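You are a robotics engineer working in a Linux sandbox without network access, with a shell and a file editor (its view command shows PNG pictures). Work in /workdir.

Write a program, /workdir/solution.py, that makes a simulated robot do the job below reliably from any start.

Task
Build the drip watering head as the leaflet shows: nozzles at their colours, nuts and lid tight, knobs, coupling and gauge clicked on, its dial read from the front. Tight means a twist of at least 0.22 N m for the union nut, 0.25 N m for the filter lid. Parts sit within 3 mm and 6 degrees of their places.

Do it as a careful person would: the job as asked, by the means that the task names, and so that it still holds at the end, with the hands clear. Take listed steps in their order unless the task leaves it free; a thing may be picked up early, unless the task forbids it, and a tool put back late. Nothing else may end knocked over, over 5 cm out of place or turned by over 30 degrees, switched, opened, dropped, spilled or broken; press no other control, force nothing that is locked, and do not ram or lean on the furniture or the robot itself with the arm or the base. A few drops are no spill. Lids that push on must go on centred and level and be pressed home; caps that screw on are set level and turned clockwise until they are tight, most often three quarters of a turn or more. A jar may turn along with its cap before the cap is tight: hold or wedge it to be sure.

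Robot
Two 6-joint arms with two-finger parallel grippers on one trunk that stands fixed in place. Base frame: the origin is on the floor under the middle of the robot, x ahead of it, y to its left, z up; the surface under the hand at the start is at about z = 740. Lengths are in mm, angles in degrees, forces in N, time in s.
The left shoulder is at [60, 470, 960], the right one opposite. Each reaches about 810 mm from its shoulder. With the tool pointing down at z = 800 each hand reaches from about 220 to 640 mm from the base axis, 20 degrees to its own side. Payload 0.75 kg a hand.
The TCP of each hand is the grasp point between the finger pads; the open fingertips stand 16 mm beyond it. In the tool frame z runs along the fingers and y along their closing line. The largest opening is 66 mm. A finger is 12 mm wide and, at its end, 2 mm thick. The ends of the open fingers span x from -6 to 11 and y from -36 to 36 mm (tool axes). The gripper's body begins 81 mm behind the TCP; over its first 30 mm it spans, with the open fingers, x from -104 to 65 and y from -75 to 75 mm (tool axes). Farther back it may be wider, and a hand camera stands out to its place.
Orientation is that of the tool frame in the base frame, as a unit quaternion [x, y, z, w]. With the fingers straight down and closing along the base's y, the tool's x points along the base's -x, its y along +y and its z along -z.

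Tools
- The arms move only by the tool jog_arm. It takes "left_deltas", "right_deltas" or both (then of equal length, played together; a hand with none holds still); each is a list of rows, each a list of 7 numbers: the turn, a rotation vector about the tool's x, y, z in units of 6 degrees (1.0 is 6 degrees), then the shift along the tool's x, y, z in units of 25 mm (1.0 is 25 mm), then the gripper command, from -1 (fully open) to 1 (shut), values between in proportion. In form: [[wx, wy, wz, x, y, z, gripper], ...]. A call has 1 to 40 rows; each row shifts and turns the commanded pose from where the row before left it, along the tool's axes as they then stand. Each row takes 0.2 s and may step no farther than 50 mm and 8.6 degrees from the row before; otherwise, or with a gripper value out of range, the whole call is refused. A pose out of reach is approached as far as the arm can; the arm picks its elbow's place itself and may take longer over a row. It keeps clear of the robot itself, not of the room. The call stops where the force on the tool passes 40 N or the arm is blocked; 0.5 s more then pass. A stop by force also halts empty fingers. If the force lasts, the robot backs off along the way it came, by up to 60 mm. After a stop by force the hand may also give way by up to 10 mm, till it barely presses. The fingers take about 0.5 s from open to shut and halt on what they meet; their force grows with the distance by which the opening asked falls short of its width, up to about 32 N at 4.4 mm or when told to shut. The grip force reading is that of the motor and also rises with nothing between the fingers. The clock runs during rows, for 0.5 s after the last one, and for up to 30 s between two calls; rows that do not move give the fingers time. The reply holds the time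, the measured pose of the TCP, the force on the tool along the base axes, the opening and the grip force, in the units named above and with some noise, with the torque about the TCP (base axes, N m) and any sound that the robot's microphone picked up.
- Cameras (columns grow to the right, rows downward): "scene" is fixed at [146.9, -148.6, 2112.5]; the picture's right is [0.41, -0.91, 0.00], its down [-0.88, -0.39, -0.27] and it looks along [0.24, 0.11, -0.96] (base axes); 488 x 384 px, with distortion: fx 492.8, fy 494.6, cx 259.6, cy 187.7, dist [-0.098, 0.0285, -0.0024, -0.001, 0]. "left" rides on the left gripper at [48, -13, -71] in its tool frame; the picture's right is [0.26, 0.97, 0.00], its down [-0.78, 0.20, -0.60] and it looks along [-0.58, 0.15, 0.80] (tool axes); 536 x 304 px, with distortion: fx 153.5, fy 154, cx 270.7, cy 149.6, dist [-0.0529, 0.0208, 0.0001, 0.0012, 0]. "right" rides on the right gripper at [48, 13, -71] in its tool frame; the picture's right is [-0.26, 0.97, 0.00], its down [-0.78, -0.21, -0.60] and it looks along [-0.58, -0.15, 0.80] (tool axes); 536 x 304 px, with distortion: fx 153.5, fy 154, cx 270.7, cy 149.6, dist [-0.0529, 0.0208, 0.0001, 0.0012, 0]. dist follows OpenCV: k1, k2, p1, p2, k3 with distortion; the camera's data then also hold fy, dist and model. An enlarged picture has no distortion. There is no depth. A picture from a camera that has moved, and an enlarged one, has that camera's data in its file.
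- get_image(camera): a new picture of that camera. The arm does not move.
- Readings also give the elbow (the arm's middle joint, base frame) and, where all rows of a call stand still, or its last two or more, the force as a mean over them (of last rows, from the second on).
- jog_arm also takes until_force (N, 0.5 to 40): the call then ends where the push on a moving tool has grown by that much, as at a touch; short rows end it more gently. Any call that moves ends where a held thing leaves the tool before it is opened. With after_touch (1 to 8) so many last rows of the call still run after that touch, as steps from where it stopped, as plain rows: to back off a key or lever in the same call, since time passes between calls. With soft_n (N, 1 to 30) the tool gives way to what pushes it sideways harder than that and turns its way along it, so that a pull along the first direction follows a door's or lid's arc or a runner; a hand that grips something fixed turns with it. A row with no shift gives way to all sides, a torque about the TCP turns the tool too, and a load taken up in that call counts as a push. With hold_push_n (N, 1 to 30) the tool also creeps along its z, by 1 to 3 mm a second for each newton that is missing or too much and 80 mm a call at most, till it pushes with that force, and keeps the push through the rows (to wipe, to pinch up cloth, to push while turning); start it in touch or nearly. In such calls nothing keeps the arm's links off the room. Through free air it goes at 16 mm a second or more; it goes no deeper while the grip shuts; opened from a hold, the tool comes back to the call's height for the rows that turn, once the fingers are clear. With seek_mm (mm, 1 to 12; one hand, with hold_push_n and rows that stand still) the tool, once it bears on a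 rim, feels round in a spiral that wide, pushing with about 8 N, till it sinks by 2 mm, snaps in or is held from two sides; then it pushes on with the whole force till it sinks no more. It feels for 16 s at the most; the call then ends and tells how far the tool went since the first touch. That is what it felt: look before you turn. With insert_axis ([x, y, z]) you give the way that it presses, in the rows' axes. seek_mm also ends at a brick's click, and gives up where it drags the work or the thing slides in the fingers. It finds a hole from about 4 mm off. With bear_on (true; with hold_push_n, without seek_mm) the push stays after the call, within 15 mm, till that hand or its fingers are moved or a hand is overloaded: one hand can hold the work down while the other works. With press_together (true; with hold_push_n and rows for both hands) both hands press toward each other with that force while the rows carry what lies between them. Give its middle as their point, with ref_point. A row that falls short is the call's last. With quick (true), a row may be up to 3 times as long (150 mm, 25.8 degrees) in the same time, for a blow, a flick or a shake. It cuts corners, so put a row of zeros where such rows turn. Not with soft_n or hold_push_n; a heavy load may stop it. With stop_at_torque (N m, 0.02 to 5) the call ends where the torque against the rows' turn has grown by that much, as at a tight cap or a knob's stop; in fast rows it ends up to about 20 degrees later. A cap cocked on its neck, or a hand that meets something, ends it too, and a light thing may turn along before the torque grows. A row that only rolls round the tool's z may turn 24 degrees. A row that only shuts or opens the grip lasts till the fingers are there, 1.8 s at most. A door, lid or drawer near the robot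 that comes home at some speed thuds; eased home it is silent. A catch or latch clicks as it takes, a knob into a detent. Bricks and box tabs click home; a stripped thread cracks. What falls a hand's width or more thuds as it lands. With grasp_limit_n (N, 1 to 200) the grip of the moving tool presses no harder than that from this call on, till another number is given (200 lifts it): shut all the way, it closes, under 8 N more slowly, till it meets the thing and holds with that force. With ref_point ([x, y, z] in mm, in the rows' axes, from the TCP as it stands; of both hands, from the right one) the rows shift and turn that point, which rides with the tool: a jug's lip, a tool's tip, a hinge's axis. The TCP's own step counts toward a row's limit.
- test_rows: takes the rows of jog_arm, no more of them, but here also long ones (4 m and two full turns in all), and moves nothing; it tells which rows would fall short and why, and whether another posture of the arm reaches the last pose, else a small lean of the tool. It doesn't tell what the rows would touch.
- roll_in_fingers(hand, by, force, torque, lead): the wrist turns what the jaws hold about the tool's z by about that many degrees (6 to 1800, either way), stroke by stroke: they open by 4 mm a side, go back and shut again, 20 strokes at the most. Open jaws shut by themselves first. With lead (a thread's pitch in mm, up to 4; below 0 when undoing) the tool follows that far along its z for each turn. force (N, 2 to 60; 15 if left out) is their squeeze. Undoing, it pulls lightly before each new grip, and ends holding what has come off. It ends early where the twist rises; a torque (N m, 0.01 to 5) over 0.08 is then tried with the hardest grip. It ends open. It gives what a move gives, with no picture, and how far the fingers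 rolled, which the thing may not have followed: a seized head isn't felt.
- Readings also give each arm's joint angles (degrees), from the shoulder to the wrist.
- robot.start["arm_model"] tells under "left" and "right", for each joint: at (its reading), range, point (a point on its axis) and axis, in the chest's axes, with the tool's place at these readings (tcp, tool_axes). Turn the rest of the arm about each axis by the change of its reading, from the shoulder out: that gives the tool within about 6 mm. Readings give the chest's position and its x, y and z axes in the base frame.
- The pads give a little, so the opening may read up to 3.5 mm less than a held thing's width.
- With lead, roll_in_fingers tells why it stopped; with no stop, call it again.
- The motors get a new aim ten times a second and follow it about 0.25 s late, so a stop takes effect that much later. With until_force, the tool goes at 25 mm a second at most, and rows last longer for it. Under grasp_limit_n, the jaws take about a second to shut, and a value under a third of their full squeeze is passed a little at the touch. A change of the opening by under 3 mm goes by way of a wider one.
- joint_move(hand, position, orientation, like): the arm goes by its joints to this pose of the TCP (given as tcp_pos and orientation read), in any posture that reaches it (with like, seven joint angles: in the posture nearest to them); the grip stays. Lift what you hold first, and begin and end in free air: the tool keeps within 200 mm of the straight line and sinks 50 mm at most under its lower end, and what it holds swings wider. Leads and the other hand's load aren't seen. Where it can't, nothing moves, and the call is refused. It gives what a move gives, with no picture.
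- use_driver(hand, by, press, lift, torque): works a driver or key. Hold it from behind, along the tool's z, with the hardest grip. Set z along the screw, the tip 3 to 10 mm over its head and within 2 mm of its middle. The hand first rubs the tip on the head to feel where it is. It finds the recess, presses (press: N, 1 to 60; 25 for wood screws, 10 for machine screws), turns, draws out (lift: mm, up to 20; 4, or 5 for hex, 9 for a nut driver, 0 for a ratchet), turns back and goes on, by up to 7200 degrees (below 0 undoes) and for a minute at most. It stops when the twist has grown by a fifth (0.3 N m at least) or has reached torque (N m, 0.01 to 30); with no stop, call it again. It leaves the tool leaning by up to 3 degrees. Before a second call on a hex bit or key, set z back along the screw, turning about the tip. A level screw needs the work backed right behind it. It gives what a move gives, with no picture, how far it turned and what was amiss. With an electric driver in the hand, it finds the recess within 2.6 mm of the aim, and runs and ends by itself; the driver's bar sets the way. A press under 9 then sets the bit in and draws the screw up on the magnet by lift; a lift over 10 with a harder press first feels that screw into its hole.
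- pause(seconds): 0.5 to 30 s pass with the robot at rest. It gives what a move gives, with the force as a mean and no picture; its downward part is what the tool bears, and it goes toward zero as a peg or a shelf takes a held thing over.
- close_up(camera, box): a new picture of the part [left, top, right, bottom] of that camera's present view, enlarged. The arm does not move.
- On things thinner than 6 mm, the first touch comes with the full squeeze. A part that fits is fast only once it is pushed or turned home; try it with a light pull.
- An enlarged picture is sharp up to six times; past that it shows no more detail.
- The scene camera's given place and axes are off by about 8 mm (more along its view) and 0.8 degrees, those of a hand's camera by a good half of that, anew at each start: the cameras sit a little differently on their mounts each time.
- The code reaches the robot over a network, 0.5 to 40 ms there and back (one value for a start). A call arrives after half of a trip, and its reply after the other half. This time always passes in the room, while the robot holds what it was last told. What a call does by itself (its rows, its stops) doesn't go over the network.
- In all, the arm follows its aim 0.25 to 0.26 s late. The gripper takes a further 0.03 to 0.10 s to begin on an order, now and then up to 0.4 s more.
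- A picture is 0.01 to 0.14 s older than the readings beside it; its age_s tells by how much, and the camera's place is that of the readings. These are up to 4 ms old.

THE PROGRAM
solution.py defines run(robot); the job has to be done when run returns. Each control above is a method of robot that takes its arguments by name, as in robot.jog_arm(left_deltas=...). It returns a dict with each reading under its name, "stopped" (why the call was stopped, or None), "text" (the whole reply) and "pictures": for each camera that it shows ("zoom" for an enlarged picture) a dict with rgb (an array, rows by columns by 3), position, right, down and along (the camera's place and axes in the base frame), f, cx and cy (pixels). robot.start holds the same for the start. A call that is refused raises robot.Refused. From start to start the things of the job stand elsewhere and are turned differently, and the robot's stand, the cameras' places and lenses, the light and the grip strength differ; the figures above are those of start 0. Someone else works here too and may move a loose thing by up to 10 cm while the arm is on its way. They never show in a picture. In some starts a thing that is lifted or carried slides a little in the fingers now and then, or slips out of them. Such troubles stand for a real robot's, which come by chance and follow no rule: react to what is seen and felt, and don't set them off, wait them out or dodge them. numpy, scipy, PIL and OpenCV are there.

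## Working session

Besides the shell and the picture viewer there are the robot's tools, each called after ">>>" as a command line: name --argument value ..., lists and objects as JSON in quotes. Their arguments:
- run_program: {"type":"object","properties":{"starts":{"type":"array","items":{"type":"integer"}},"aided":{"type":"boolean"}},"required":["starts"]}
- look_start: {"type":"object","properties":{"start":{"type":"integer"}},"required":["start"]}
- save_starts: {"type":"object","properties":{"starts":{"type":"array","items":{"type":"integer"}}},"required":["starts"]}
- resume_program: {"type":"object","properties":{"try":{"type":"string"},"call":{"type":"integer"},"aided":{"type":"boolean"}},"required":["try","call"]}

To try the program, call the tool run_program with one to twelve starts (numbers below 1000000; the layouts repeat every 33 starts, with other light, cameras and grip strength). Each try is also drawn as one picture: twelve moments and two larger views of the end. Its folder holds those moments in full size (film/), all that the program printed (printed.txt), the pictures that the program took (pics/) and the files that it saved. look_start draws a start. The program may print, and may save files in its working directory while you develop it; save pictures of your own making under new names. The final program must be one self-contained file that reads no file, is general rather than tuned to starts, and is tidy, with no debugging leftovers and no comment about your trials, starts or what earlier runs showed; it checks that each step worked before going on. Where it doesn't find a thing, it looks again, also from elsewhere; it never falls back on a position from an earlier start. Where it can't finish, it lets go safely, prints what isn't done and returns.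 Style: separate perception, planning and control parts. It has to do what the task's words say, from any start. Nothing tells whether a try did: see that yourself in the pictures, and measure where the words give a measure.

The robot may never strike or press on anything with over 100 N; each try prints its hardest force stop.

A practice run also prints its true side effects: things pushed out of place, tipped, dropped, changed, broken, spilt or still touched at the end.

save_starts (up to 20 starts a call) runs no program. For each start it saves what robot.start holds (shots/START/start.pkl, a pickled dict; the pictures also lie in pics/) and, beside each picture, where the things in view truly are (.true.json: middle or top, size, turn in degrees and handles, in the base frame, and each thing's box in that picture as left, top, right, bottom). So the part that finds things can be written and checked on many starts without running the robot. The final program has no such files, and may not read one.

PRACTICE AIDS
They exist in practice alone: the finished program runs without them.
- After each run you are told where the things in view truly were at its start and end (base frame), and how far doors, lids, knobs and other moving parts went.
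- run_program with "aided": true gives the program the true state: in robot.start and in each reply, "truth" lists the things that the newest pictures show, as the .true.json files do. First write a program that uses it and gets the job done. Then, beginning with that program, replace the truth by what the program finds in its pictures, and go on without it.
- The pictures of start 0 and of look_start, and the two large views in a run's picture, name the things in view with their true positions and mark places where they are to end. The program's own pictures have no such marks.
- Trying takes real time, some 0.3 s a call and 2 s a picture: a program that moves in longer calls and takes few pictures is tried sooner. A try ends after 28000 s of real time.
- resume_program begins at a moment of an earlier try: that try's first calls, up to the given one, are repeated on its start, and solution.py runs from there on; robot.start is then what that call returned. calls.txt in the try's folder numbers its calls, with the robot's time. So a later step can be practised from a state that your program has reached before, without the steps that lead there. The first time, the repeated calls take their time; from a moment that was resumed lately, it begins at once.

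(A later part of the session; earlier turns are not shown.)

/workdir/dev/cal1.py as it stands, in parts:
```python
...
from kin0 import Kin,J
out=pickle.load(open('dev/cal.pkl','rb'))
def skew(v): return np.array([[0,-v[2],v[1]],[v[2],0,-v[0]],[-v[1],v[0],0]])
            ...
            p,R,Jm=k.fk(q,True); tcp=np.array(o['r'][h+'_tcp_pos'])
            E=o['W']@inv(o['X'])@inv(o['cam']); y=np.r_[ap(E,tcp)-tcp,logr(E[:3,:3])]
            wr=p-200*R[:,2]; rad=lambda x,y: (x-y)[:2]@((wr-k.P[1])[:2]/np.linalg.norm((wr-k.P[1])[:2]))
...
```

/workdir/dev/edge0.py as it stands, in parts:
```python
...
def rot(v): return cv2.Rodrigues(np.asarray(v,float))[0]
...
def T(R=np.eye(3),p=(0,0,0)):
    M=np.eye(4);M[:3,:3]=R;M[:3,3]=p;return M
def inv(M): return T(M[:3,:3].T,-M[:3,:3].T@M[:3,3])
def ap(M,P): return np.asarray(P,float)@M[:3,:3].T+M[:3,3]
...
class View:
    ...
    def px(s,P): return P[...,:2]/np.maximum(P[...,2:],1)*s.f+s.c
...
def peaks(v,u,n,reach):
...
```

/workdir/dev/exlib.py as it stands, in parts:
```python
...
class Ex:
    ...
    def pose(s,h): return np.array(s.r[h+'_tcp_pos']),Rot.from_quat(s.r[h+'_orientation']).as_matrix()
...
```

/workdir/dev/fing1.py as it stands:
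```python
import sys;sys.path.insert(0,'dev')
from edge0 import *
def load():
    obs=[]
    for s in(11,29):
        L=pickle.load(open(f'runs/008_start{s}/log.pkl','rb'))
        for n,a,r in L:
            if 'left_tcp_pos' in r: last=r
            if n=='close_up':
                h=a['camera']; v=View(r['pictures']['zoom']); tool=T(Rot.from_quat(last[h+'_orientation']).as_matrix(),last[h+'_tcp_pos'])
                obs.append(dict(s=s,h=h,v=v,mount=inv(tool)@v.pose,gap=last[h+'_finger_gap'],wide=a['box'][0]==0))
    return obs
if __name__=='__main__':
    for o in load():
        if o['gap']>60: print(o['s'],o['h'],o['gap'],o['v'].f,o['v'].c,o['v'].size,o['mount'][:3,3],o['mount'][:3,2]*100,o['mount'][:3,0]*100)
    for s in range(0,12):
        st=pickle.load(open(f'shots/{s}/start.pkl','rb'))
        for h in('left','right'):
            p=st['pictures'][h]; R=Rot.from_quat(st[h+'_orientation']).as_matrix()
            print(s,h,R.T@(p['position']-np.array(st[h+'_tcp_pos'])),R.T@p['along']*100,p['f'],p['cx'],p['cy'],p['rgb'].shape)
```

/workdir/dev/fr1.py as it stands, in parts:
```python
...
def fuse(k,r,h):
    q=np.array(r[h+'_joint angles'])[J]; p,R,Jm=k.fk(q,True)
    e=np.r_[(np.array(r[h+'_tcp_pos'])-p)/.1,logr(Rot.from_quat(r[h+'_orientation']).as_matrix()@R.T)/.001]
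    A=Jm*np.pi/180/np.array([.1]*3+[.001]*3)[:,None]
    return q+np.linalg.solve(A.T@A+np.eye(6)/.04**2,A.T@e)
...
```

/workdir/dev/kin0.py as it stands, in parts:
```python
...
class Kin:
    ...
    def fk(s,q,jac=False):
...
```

```bash
cd /workdir; export OMP_NUM_THREADS=1 OPENBLAS_NUM_THREADS=1; cat > dev/tmp.py <<'EOF'
import sys;sys.path.insert(0,'dev')
from edge0 import *
from kin0 import Kin,J
from fr1 import fuse
L=pickle.load(open(f'runs/007_start11/log.pkl','rb')); K={h:Kin(L[0][2],h) for h in('left','right')}
for n,a,r in L[:50]:
    if 'left_tcp_pos' in r: last=r
    if n=='close_up':
        h=a['camera']; v=View(r['pictures']['zoom']); tool=T(Rot.from_quat(last[h+'_orientation']).as_matrix(),last[h+'_tcp_pos'])
        M=inv(tool)@v.pose; p,R=K[h].fk(fuse(K[h],last,h)); M2=inv(T(R,p))@v.pose
        print(h,M[:3,3],M[:3,2]*100,M2[:3,3],M2[:3,2]*100,np.array(last[h+'_joint angles'])[J],r['pictures']['zoom']['position'],r['pictures']['zoom'].get('age_s'))
print(r if 'pictures' not in r else r['text'])
print([x for x in L if x[0]=='close_up'][0][2]['text'])
from fing1 import load
for o in load():
    if o['s']==11 and o['h']=='left': print(o['mount'][:3,3],o['v'].pose[:3,3])
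EOF
python3 dev/tmp.py; cat runs/007_start11/pics/005_zoom.json
```

```text
left [ 48.5  -13.09 -72.2 ] [-57.53  15.3   80.35] [ 48.5  -12.95 -72.15] [-57.59  15.18  80.33] [41.  24.1 93.5 -0.3 61.8 -7.2] [353.8 206.5 942.5] 0.088
left [ 48.89 -12.67 -71.72] [-57.73  15.4   80.19] [ 48.8  -12.56 -71.82] [-57.62  15.28  80.29] [46.1 40.9 59.1 -0.4 80.  25.4] [382.6  89.2 967.5] 0.077
left [ 48.41 -13.27 -72.18] [-57.58  15.06  80.36] [ 48.47 -13.4  -72.11] [-57.64  15.17  80.3 ] [ 49.8  38.8  61.7  -0.5  80.7 -36.4] [384.  115.7 975.3] 0.102
left [ 48.51 -13.02 -72.02] [-57.73  15.03  80.26] [ 48.46 -13.09 -72.04] [-57.66  15.11  80.3 ] [ 52.7  41.   62.3  -0.5  76.3 -22.3] [359.7  89.1 949.9] 0.08
left [ 48.33 -13.14 -72.15] [-57.61  15.09  80.34] [ 48.35 -13.16 -72.1 ] [-57.63  15.13  80.31] [ 52.7  41.3  63.1  -0.5  75.2 -22.3] [359.5  89.1 943.3] 0.09
left [ 48.86 -13.23 -71.93] [-57.67  15.27  80.26] [ 48.75 -13.14 -71.96] [-57.61  15.21  80.31] [ 52.7  41.3  62.6  -0.5  77.1 -22.3] [357.8  91.4 946.7] 0.077
left [ 48.6  -13.   -71.74] [-57.72  15.21  80.23] [ 48.49 -12.87 -71.81] [-57.64  15.11  80.31] [ 51.9  41.3  62.6  -0.5  77.1 -22.8] [363.8  95.7 946.9] 0.097
left [ 48.65 -13.55 -71.86] [-57.7   15.33  80.22] [ 48.53 -13.36 -71.93] [-57.64  15.17  80.29] [ 53.6  41.3  62.1  -0.5  77.4 -21.4] [351.8  85.3 949.5] 0.094
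left [ 48.7  -12.84 -71.89] [-57.7   15.11  80.26] [ 48.63 -12.89 -71.87] [-57.67  15.16  80.27] [ 40.7  19.9  90.1  -0.5  70.8 -21.9] [359.1 222.2 991.9] 0.072
left [ 48.31 -12.59 -72.09] [-57.6   15.17  80.33] [ 48.35 -12.66 -72.07] [-57.63  15.24  80.29] [ 44.1  17.4 100.6  -0.2  62.6  12.2] [307.  199.7 960.4] 0.084
left [ 48.81 -13.08 -72.2 ] [-57.67  15.16  80.28] [ 48.76 -13.07 -72.23] [-57.66  15.16  80.28] [44.  39.4 57.  -0.1 92.2 -3.7] [ 388.9  138.8 1002.2] 0.096
left [ 48.71 -13.15 -72.  ] [-57.68  15.18  80.26] [ 48.68 -13.09 -72.  ] [-57.67  15.15  80.28] [ 51.1  22.1  88.2  -0.6  70.8 -23.2] [316.1 166.4 984.6] 0.085
left [ 48.74 -12.4  -72.03] [-57.68  15.3   80.24] [ 48.8  -12.36 -72.02] [-57.68  15.26  80.25] [44.7 38.1 64.5 -0.4 77.4 31.8] [383.1 100.3 965.7] 0.086
left [ 48.57 -13.31 -72.02] [-57.6   15.16  80.33] [ 48.57 -13.23 -72.  ] [-57.61  15.11  80.33] [ 42.   31.6  83.   -0.4  66.5 -30.6] [389.  193.2 932.5] 0.077
left [ 48.83 -13.12 -72.21] [-57.63  15.25  80.29] [ 48.79 -13.04 -72.15] [-57.66  15.21  80.28] [ 47.   16.8  96.3  -0.3  67.3 -22.9] [317.3 205.4 984.9] 0.098
left [ 48.87 -12.96 -72.1 ] [-57.7   15.1   80.26] [ 48.75 -12.94 -72.11] [-57.64  15.12  80.31] [ 47.   16.8  96.9  -0.3  66.5 -22.8] [316.7 206.  981.8] 0.085
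left [ 48.39 -13.28 -71.9 ] [-57.67  15.06  80.3 ] [ 48.29 -13.29 -71.88] [-57.64  15.09  80.31] [ 47.   16.3  96.   -0.3  69.  -22.7] [315.1 206.7 990.5] 0.072
left [ 48.99 -13.17 -72.19] [-57.71  15.11  80.26] [ 48.89 -13.13 -72.2 ] [-57.64  15.12  80.31] [ 46.2  16.3  95.9  -0.3  69.  -23.5] [319.6 211.3 991.1] 0.102
left [ 48.63 -12.8  -72.18] [-57.61  15.03  80.34] [ 48.68 -12.91 -72.12] [-57.64  15.14  80.3 ] [ 48.3  16.3  95.7  -0.3  69.1 -21.5] [308.9 200.3 992.1] 0.089
left [ 48.52 -13.32 -72.28] [-57.77  15.24  80.19] [ 48.39 -13.3  -72.37] [-57.65  15.2   80.28] [ 51.4  20.7  91.1  -0.4  68.6 -21.5] [307.5 169.5 980.8] 0.076
left [ 48.2  -12.56 -71.94] [-57.74  15.24  80.21] [ 48.13 -12.54 -72.05] [-57.66  15.21  80.28] [ 49.2  11.8 107.9  -0.4  37.6  -1.6] [303.3 171.9 956.4] 0.099
left [ 48.69 -12.45 -72.2 ] [-57.63  15.21  80.29] [ 48.77 -12.41 -72.22] [-57.65  15.22  80.28] [45.4 41.5 57.3 -0.2 81.1 17.1] [390.8  98.2 971.9] 0.088
left [ 48.9  -12.6  -72.04] [-57.68  15.3   80.24] [ 48.76 -12.5  -72.1 ] [-57.6   15.2   80.32] [38.9 31.8 72.5 -0.3 77.1 26.4] [396.6 157.3 982.6] 0.075
time_s: 43.8
left_tcp_pos: [360.7, 161.2, 852.0]
left_orientation: [0.638, 0.77, 0.003, -0.008]
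left_wrist_force: [9.4, -11.0, -2.4]
left_mean force: [10.4, -9.9, -3.46]
left_torque: [0.15, 0.27, 0.08]
left_finger_gap: 66.1
left_grasp_force: 0.1
left_joint angles: [45.9, 24.5, 0.0, 97.0, -0.3, 59.5, -33.2]
left_elbow: [183.9, 342.1, 1208.2]
right_tcp_pos: [298.5, -399.7, 1000.5]
right_orientation: [0.0, 1.0, 0.005, -0.002]
right_wrist_force: [0.9, 1.1, -0.7]
right_mean force: [1.45, 0.84, -0.46]
right_torque: [-0.03, 0.03, -0.02]
right_finger_gap: 66.1
right_grasp_force: 0.1
right_joint angles: [16.0, -19.6, 0.0, 121.6, 0.6, 78.1, 15.8]
right_elbow: [17.0, -481.9, 1263.0]
left joints allow a turn about the tool's z of: [140.0, -200.0]
chest position: [0.0, -0.0, 960.0]
chest axes: [[1.0, 0.0, 0.0], [0.0, 1.0, 0.0], [0.0, 0.0, 1.0]]
1.39 times; it has an f, cx and cy of its own
[ 48.92 -12.62 -71.81] [265.  284.7 977.7]
[ 48.92 -12.62 -71.81] [265.  284.7 977.7]
[ 48.96 -12.62 -71.73] [264.8 284.7 977.8]
[ 48.96 -12.62 -71.73] [264.8 284.7 977.8]
[ 48.88 -12.82 -71.84] [264.6 284.8 977.9]
[ 48.88 -12.82 -71.84] [264.6 284.8 977.9]
[ 48.78 -12.26 -72.12] [264.5 285.3 978.3]
[ 48.78 -12.26 -72.12] [264.5 285.3 978.3]
[ 48.75 -12.16 -72.16] [264.2 285.4 978.5]
[ 48.75 -12.16 -72.16] [264.2 285.4 978.5]
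[ 48.64 -12.22 -72.19] [264.4 285.3 978.3]
[ 48.64 -12.22 -72.19] [264.4 285.3 978.3]
{"position": [353.8, 206.5, 942.5], "right": [0.5529, 0.8332, 0.0029], "down": [0.6616, -0.4413, 0.6063], "along": [0.5065, -0.3333, -0.7952], "f": 213.5, "cx": 367.5, "cy": 214.9, "age_s": 0.088}
```

```bash
cd /workdir; export OMP_NUM_THREADS=1 OPENBLAS_NUM_THREADS=1; sed -e "s/E=o\['W'\]@inv(o\['X'\])@inv(o\['cam'\])/cam=T(*k.fk(fuse(k,o['r'],h))[::-1])@MO[h]; E=o['W']@inv(o['X'])@inv(cam)/" -e "s/^out=pickle/from fr1 import fuse\ndef mo(s):\n    r=np.array([s*.2555,.9668,0]);a=np.array([-.5763,s*.1519,.803]);return T(Rot.from_matrix(np.c_[r,np.cross(a,r),a]).as_matrix(),[48.5,-s*12.9,-71.8])\nMO={'left':mo(1),'right':mo(-1)}\nout=pickle/" dev/cal1.py > dev/cal2.py; python3 dev/cal2.py | grep -A2 " flex res"; python3 dev/cal1.py | grep " res"; python3 dev/cal2.py | grep " res"
```

```text
11 flex res [0.26 0.24 0.35 0.09 0.07 0.05] [1.86 0.35 0.46]
   off [-0.58 -0.95 -0.06  1.51 -0.84  3.93] cam [-2.77 -4.05  5.59 -0.07  0.3  -0.04] flex [ 0.03  0.18 -0.29  0.74] back [0. 0. 0. 0. 0. 0.]
   off [-0.47 -0.2  -1.08  1.96 -1.56  2.15] cam [ 0.74 -3.25  0.74 -0.26 -0.08  0.11] flex [-0.06  0.52 -0.57 -0.22] back [0. 0. 0. 0. 0. 0.]
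--
44 flex res [0.35 0.24 0.41 0.09 0.09 0.05] [2.05 0.22 0.45]
   off [-0.59 -0.87 -0.13  1.52 -0.91  4.04] cam [-1.58  1.63  4.07 -0.47  0.36 -0.09] flex [ 0.02  0.19 -0.52  0.76] back [0. 0. 0. 0. 0. 0.]
   off [-0.49 -0.16 -1.11  1.9  -1.59  2.19] cam [ 7.35  1.3  -6.92 -0.04 -0.47  0.05] flex [-0.06  0.55 -0.74 -0.41] back [0. 0. 0. 0. 0. 0.]
--
29 flex res [0.23 0.27 0.32 0.08 0.1  0.06] [ 1.92  3.65 -0.05]
   off [ 1.77  1.17 -1.48 -5.84 -0.59 -3.69] cam [ 1.65 -2.9  -2.22 -0.36 -0.24  0.19] flex [-0.08  0.36 -0.58 -0.6 ] back [0. 0. 0. 0. 0. 0.]
   off [-0.4  -0.65 -1.26  2.69 -1.55 -3.86] cam [ 4.2  -1.78  3.09 -0.47  0.02 -0.04] flex [-0.02  0.41 -0.28  0.22] back [0. 0. 0. 0. 0. 0.]
11 off res [0.3  0.27 0.35 0.09 0.08 0.05] [1.88 0.18 0.44]
11 flex res [0.29 0.24 0.32 0.08 0.07 0.04] [1.55 0.48 0.46]
11 flex+back res [0.29 0.24 0.3  0.09 0.07 0.05] [1.63 0.46 0.47]
44 off res [0.4  0.28 0.38 0.09 0.1  0.05] [ 2.52 -0.09  0.38]
44 flex res [0.33 0.28 0.37 0.09 0.11 0.04] [2.16 0.15 0.4 ]
44 flex+back res [0.33 0.24 0.33 0.09 0.12 0.04] [2.19 0.13 0.41]
29 off res [0.23 0.27 0.4  0.09 0.11 0.05] [ 1.63  3.77 -0.04]
29 flex res [0.25 0.22 0.34 0.08 0.1  0.05] [ 1.58  3.7  -0.04]
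29 flex+back res [0.31 0.22 0.34 0.08 0.11 0.05] [ 1.51  3.4  -0.05]
11 off res [0.38 0.28 0.39 0.09 0.08 0.05] [ 2.3  -0.01  0.44]
11 flex res [0.26 0.24 0.35 0.09 0.07 0.05] [1.86 0.35 0.46]
11 flex+back res [0.25 0.24 0.32 0.09 0.08 0.05] [1.92 0.36 0.45]
44 off res [0.41 0.28 0.31 0.11 0.1  0.05] [ 2.53 -0.09  0.42]
44 flex res [0.35 0.24 0.41 0.09 0.09 0.05] [2.05 0.22 0.45]
44 flex+back res [0.36 0.26 0.37 0.09 0.1  0.05] [2.03 0.21 0.45]
29 off res [0.23 0.26 0.41 0.08 0.1  0.06] [ 1.94  3.75 -0.06]
29 flex res [0.23 0.27 0.32 0.08 0.1  0.06] [ 1.92  3.65 -0.05]
29 flex+back res [0.25 0.23 0.31 0.07 0.1  0.07] [ 1.76  3.38 -0.08]
```

```bash
cd /workdir; export OMP_NUM_THREADS=1 OPENBLAS_NUM_THREADS=1; cat > dev/fing2.py <<'EOF'
import sys;sys.path.insert(0,'dev')
from fing1 import *
CAL={(11,'left'):[-2.5,-4.2,5.4,-.06,.35,-.05],(11,'right'):[.9,-3.1,.4,-.27,-.05,.11],(29,'left'):[1.85,-3,-2.5,-.35,-.2,.2],(29,'right'):[4.35,-1.75,2.7,-.46,.06,-.05]}
def mo(s):
    r=np.array([s*.2555,.9668,0]);a=np.array([-.5763,s*.1519,.803]);return T(Rot.from_matrix(np.c_[r,np.cross(a,r),a]).as_matrix(),[48.5,-s*12.9,-71.8])
MO={'left':mo(1),'right':mo(-1)}
def mount(o,d):
    M=MO[o['h']]; return T(rot(np.radians(d[3:]))@M[:3,:3],M[:3,3]+d[:3])
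obs=load()
for o in obs: o['M']=mount(o,np.array(CAL[o['s'],o['h']]))
if __name__=='__main__':
    ims=[]
    for o in obs:
        if o['gap']>45 and not o['wide']:
            v=o['v']; im=cv2.resize(v.rgb[:,:,::-1],None,fx=1.5,fy=1.5,interpolation=cv2.INTER_CUBIC); im=(255*(im/255.)**.6).astype(np.uint8)
            for sg in(-1,1):
              for z in (16,6,-4,-14):
                for x in(-5,0,5,10):
                    u=v.px(ap(inv(o['M']),[x,sg*o['gap']/2,z])); cv2.circle(im,tuple(np.round(((u+.5)*1.5-.5)*16).astype(int)),24,(0,255,0) if x else (0,0,255),-1,cv2.LINE_AA,4)
            ims.append(im)
    cv2.imwrite('dev/t.png',np.vstack([np.hstack(ims[i:i+2]) for i in range(0,6,2)]))
EOF
python3 dev/fing2.py
```

```text
(no output)
```

View /workdir/dev/t.png

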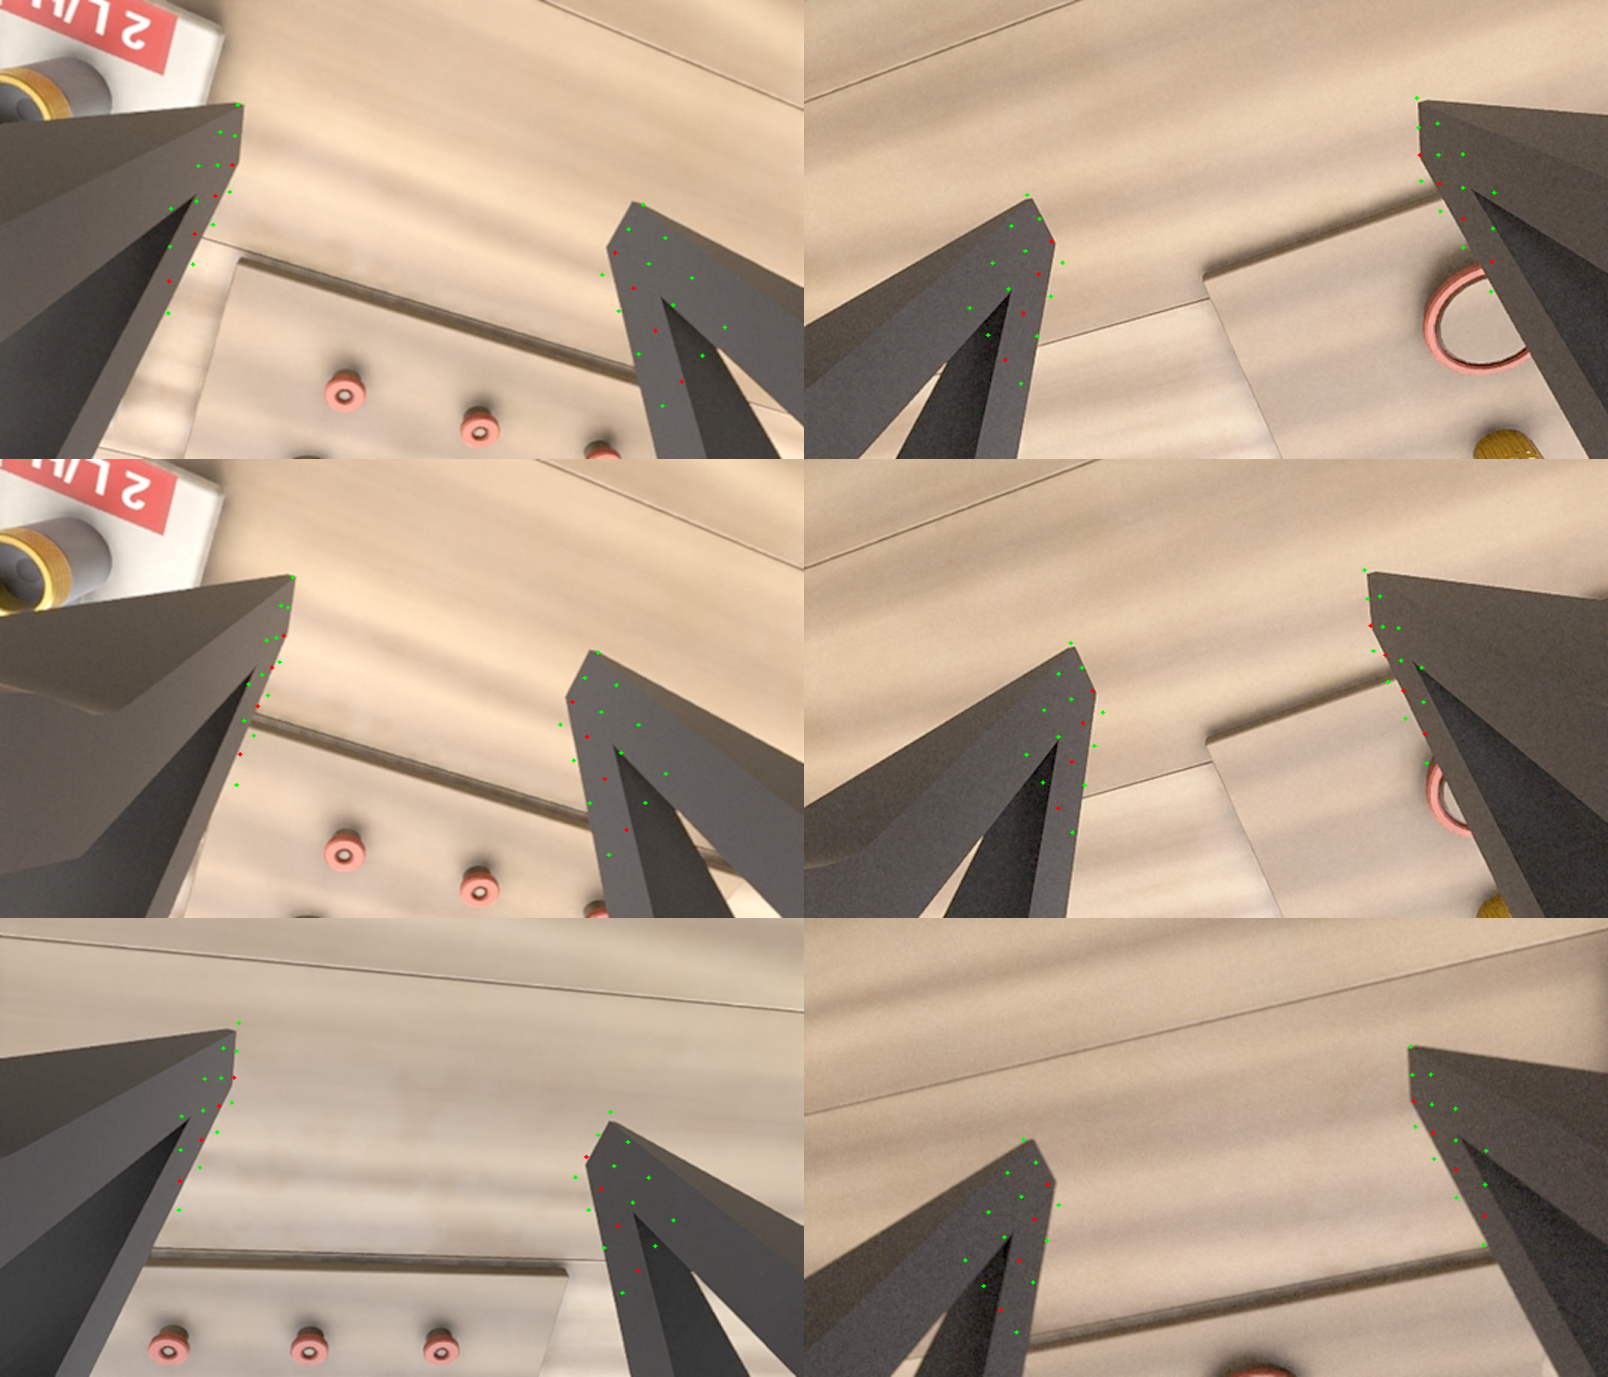

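```bash
cd /workdir; export OMP_NUM_THREADS=1 OPENBLAS_NUM_THREADS=1; cat > dev/fing3.py <<'EOF'
import sys;sys.path.insert(0,'dev')
from fing2 import *
from scipy.optimize import least_squares
def lines(p,gap):
    xa,xb,t0,xa2,ya2,xb2,t2,xb3,y0=p; out=[]
    for sg in(-1,1):
        f=lambda x,y,z: np.array([x,sg*(gap/2+y),z])
        out+=[(f(xa,y0,16),f(xb,y0,16)),(f(xa,y0,16),f(xa2,ya2,-20)),(f(xb,t0,16),f(xb2,t2,-8))]
    return out
def pts(p,gap):
    P=[];Tn=[]
    for i,(a,b) in enumerate(lines(p,gap)):
        n=(8,24,24)[i%3]; t=np.linspace(*((.15,.85),(.05,1),(.08,1))[i%3],n); P.append(a+t[:,None]*(b-a)); Tn.append(np.tile((b-a)/np.linalg.norm(b-a),(n,1)))
    return np.vstack(P),np.vstack(Tn)
use=[o for o in obs if o['gap']>45 and not o['wide']]; keys=list(CAL)
x=np.r_[[0,10,1,-11,0,15,9,15,0],np.concatenate([CAL[k] for k in keys])]; x0=x.copy()
def proj(x,o,P): return o['v'].px(ap(inv(mount(o,x[9+6*keys.index((o['s'],o['h'])):][:6])),P))
for sg in(10,6,4,2,1.5,1,1):
    tg=[]
    for o in use:
        P,Tn=pts(x[:9],o['gap']); u=proj(x,o,P); t=proj(x,o,P+.1*Tn)-u; t/=np.linalg.norm(t,axis=1)[:,None]; n=t[:,::-1]*[1,-1]
        pos,g=peaks(o['v'],u,n,int(3*sg)+1); w=(g>12)*g*np.exp(-.5*(pos/sg)**2); W=w.sum(1); ok=(W>3)&(u>3).all(1)&(u<o['v'].size-4).all(1)
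        tg.append((u+n*((w*pos).sum(1)/(W+1e-9))[:,None],n,ok))
    def res(x):
        r=[(((proj(x,o,pts(x[:9],o['gap'])[0])-u)*n).sum(1))[ok]/.3 for o,(u,n,ok) in zip(use,tg)]
        return np.r_[np.concatenate(r),(x[9:]-x0[9:])/np.tile([.6,.6,.6,.12,.12,.12],4),(x[:9]-x0[:9])/10]
    s=least_squares(res,x,loss='soft_l1'); x=s.x; print(sg,x[:9],np.median(abs(s.fun))*.3*1.48,len(s.fun))
print((x[9:]-x0[9:]).reshape(4,6)); print(x[9:].reshape(4,6))
pickle.dump({k:x[9+6*i:15+6*i] for i,k in enumerate(keys)},open('dev/mounts.pkl','wb'))
ims=[]
for o in use[:4]:
    im=cv2.resize(o['v'].rgb[:,:,::-1],None,fx=1.5,fy=1.5,interpolation=cv2.INTER_CUBIC)
    for u in proj(x,o,pts(x[:9],o['gap'])[0]): cv2.circle(im,tuple(np.round(((u+.5)*1.5-.5)*16).astype(int)),14,(0,255,0),-1,cv2.LINE_AA,4)
    ims.append(im)
cv2.imwrite('dev/t.png',np.vstack([np.hstack(ims[i:i+2]) for i in range(0,4,2)]))
EOF
python3 dev/fing3.py
```

```text
10 [ -1.33   8.54   1.65 -13.9    3.31  13.64  11.28  15.     0.05] 0.21961417752441179 908
6 [ -1.38   8.46   1.97 -13.95   3.39  13.44  12.    15.     0.01] 0.18008138236752128 911
4 [ -1.24   8.54   2.02 -13.88   3.35  13.49  12.16  15.    -0.07] 0.17116297589913335 906
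2 [ -1.23   8.53   2.07 -13.99   3.41  13.46  12.27  15.    -0.08] 0.17461276616909843 902
1.5 [ -1.23   8.53   2.09 -14.03   3.43  13.45  12.3   15.    -0.08] 0.1695273877532897 905
1 [ -1.24   8.53   2.1  -14.05   3.44  13.45  12.32  15.    -0.08] 0.17290838991220453 906
1 [ -1.23   8.53   2.09 -14.05   3.44  13.45  12.32  15.    -0.08] 0.17375978537788356 906
[[ 0.2  -0.11 -3.69  0.06 -0.05  0.01]
 [-0.34 -0.1  -0.39  0.09 -0.01  0.02]
 [-0.21  0.15  1.09  0.11 -0.01 -0.1 ]
 [ 0.39  0.14 -2.9   0.1   0.02  0.24]]
[[-2.3  -4.31  1.71 -0.    0.3  -0.04]
 [ 0.56 -3.2   0.01 -0.18 -0.06  0.13]
 [ 1.64 -2.85 -1.41 -0.24 -0.21  0.1 ]
 [ 4.74 -1.61 -0.2  -0.36  0.08  0.19]]
```

View /workdir/dev/t.png

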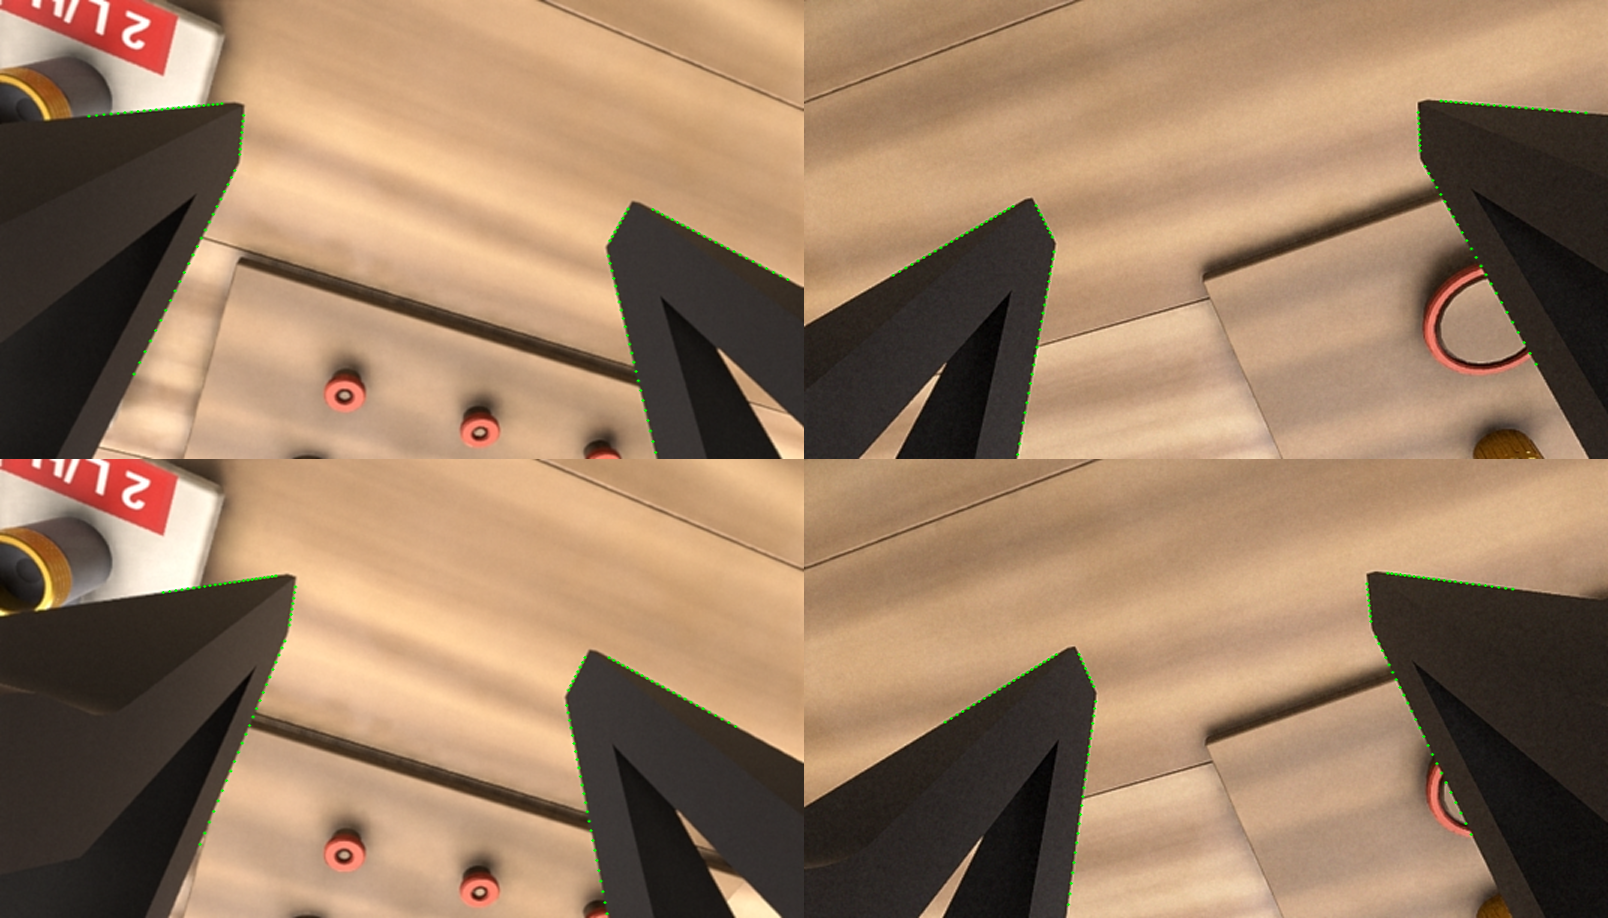

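```bash
cd /workdir; export OMP_NUM_THREADS=1 OPENBLAS_NUM_THREADS=1; cat > dev/fing4.py <<'EOF'
import sys;sys.path.insert(0,'dev')
from fing2 import *
from scipy.optimize import minimize
MM=pickle.load(open('dev/mounts.pkl','rb'))
for o in obs: o['M']=mount(o,MM[o['s'],o['h']])
S=np.array([[16,-1.2,8.5,0,2.1],[-30,-17.6,18,4.4,21.7],[-34,-19,20,4.8,30],[-42,-22,22,5.5,39],[-52,-25,23,6.5,42],[-62,-25,23,7,40],[-81,-25,23,7,38]],float)
def mask(o,S):
    v=o['v']; m=np.zeros(v.size[::-1],np.uint8); X=inv(o['M'])
    for sg in(-1,1):
        R=[ap(X,[(x,sg*(o['gap']/2+y),z) for x in(a,b) for y in(c,d)]) for z,a,b,c,d in S]
        for a,b in zip(R,R[1:]):
            C=np.r_[a,b]; C[:,2]=np.maximum(C[:,2],2); cv2.fillConvexPoly(m,cv2.convexHull(np.round(v.px(C)).astype(np.int32)),1)
    return m
if len(sys.argv)>1: S=np.array(eval(sys.argv[1]),float)
ims=[]
for o in obs:
    if o['wide'] and (o['s'],o['h']) in((11,'left'),(29,'right')):
        im=(255*(o['v'].rgb[:,:,::-1]/255.)**.6).astype(np.uint8).copy(); cv2.drawContours(im,cv2.findContours(mask(o,S),cv2.RETR_LIST,cv2.CHAIN_APPROX_NONE)[0],-1,(0,255,0),1); ims.append(im)
cv2.imwrite('dev/t.png',np.vstack([np.hstack(ims[i:i+3]) for i in range(0,12,3)]))
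EOF
python3 dev/fing4.py
```

```text
(no output)
```

View /workdir/dev/t.png

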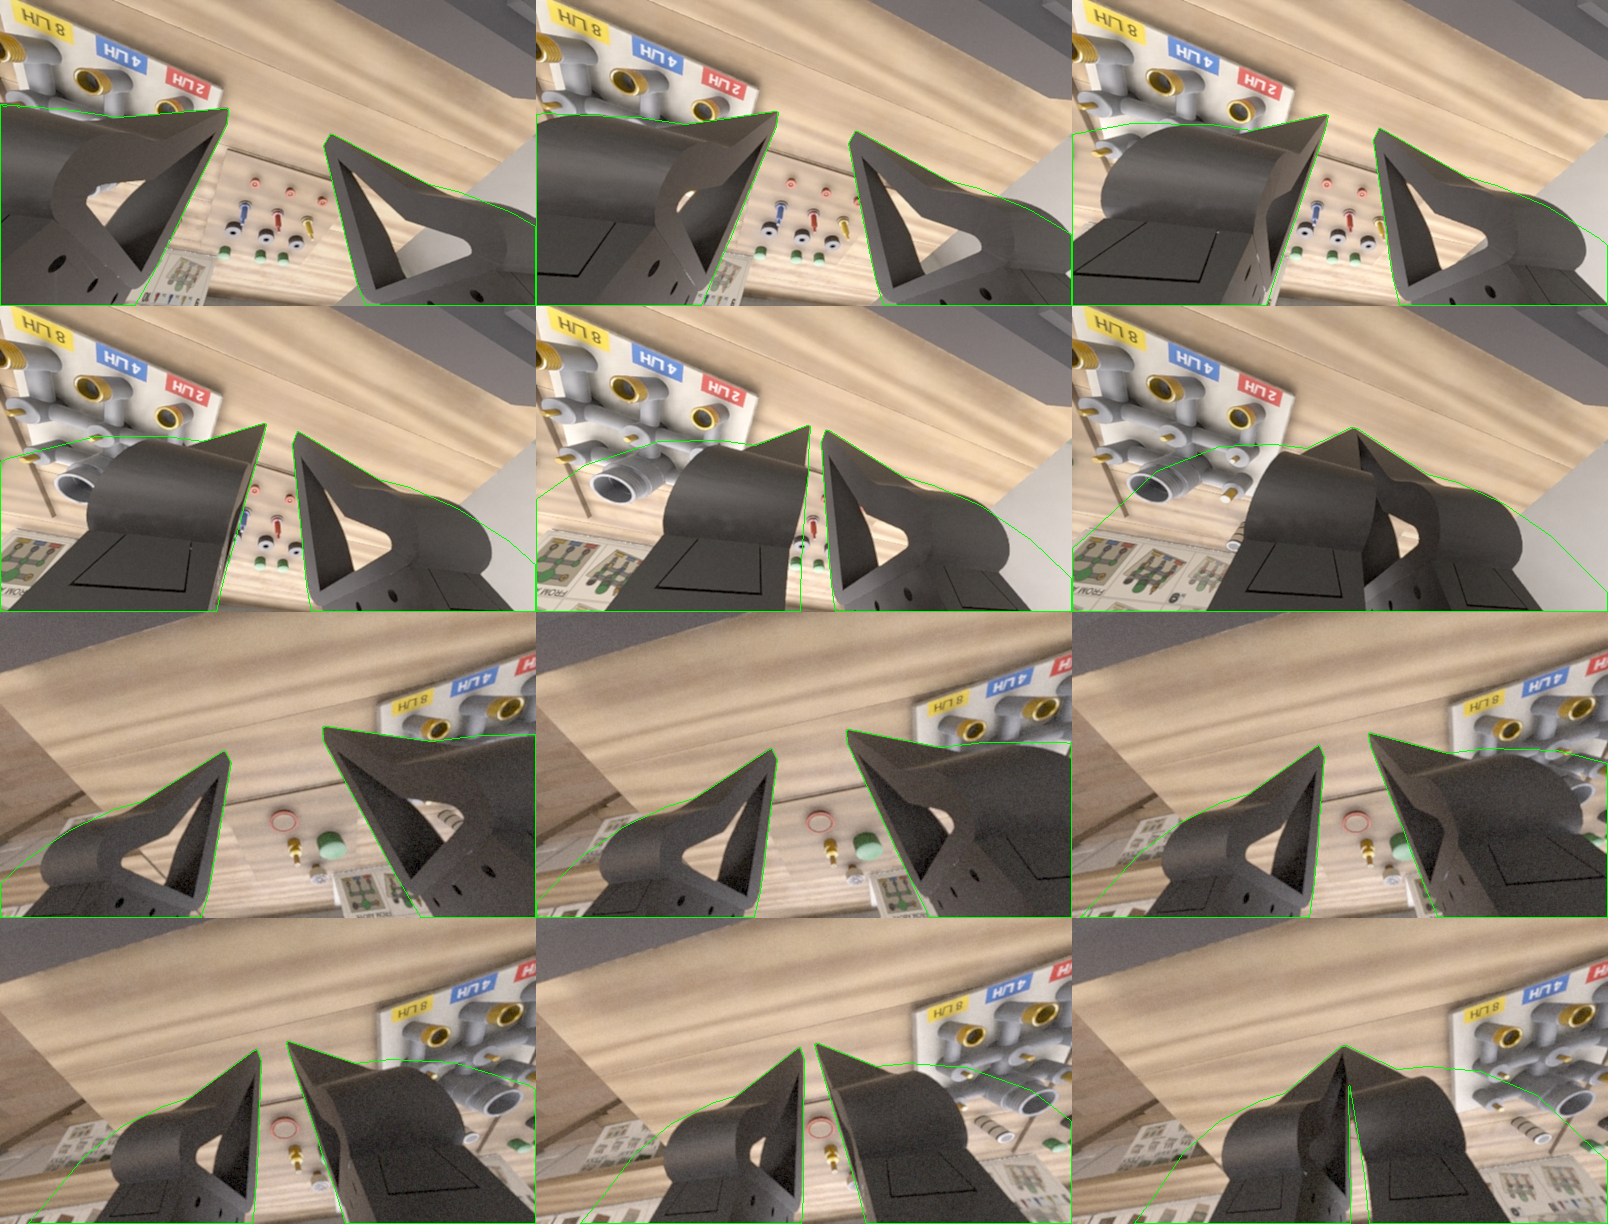

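```bash
cd /workdir; export OMP_NUM_THREADS=1 OPENBLAS_NUM_THREADS=1; python3 dev/fing4.py "[[16,-1.2,8.5,0,2.1],[-30,-17.6,18,4.4,21.7],[-38,-20,22.5,5.2,23],[-46,-23,26,6,23],[-56,-26,26.5,6.5,23],[-66,-26,22,7,23],[-81,-26,18,7,23]]"
```

```text
(no output)
```

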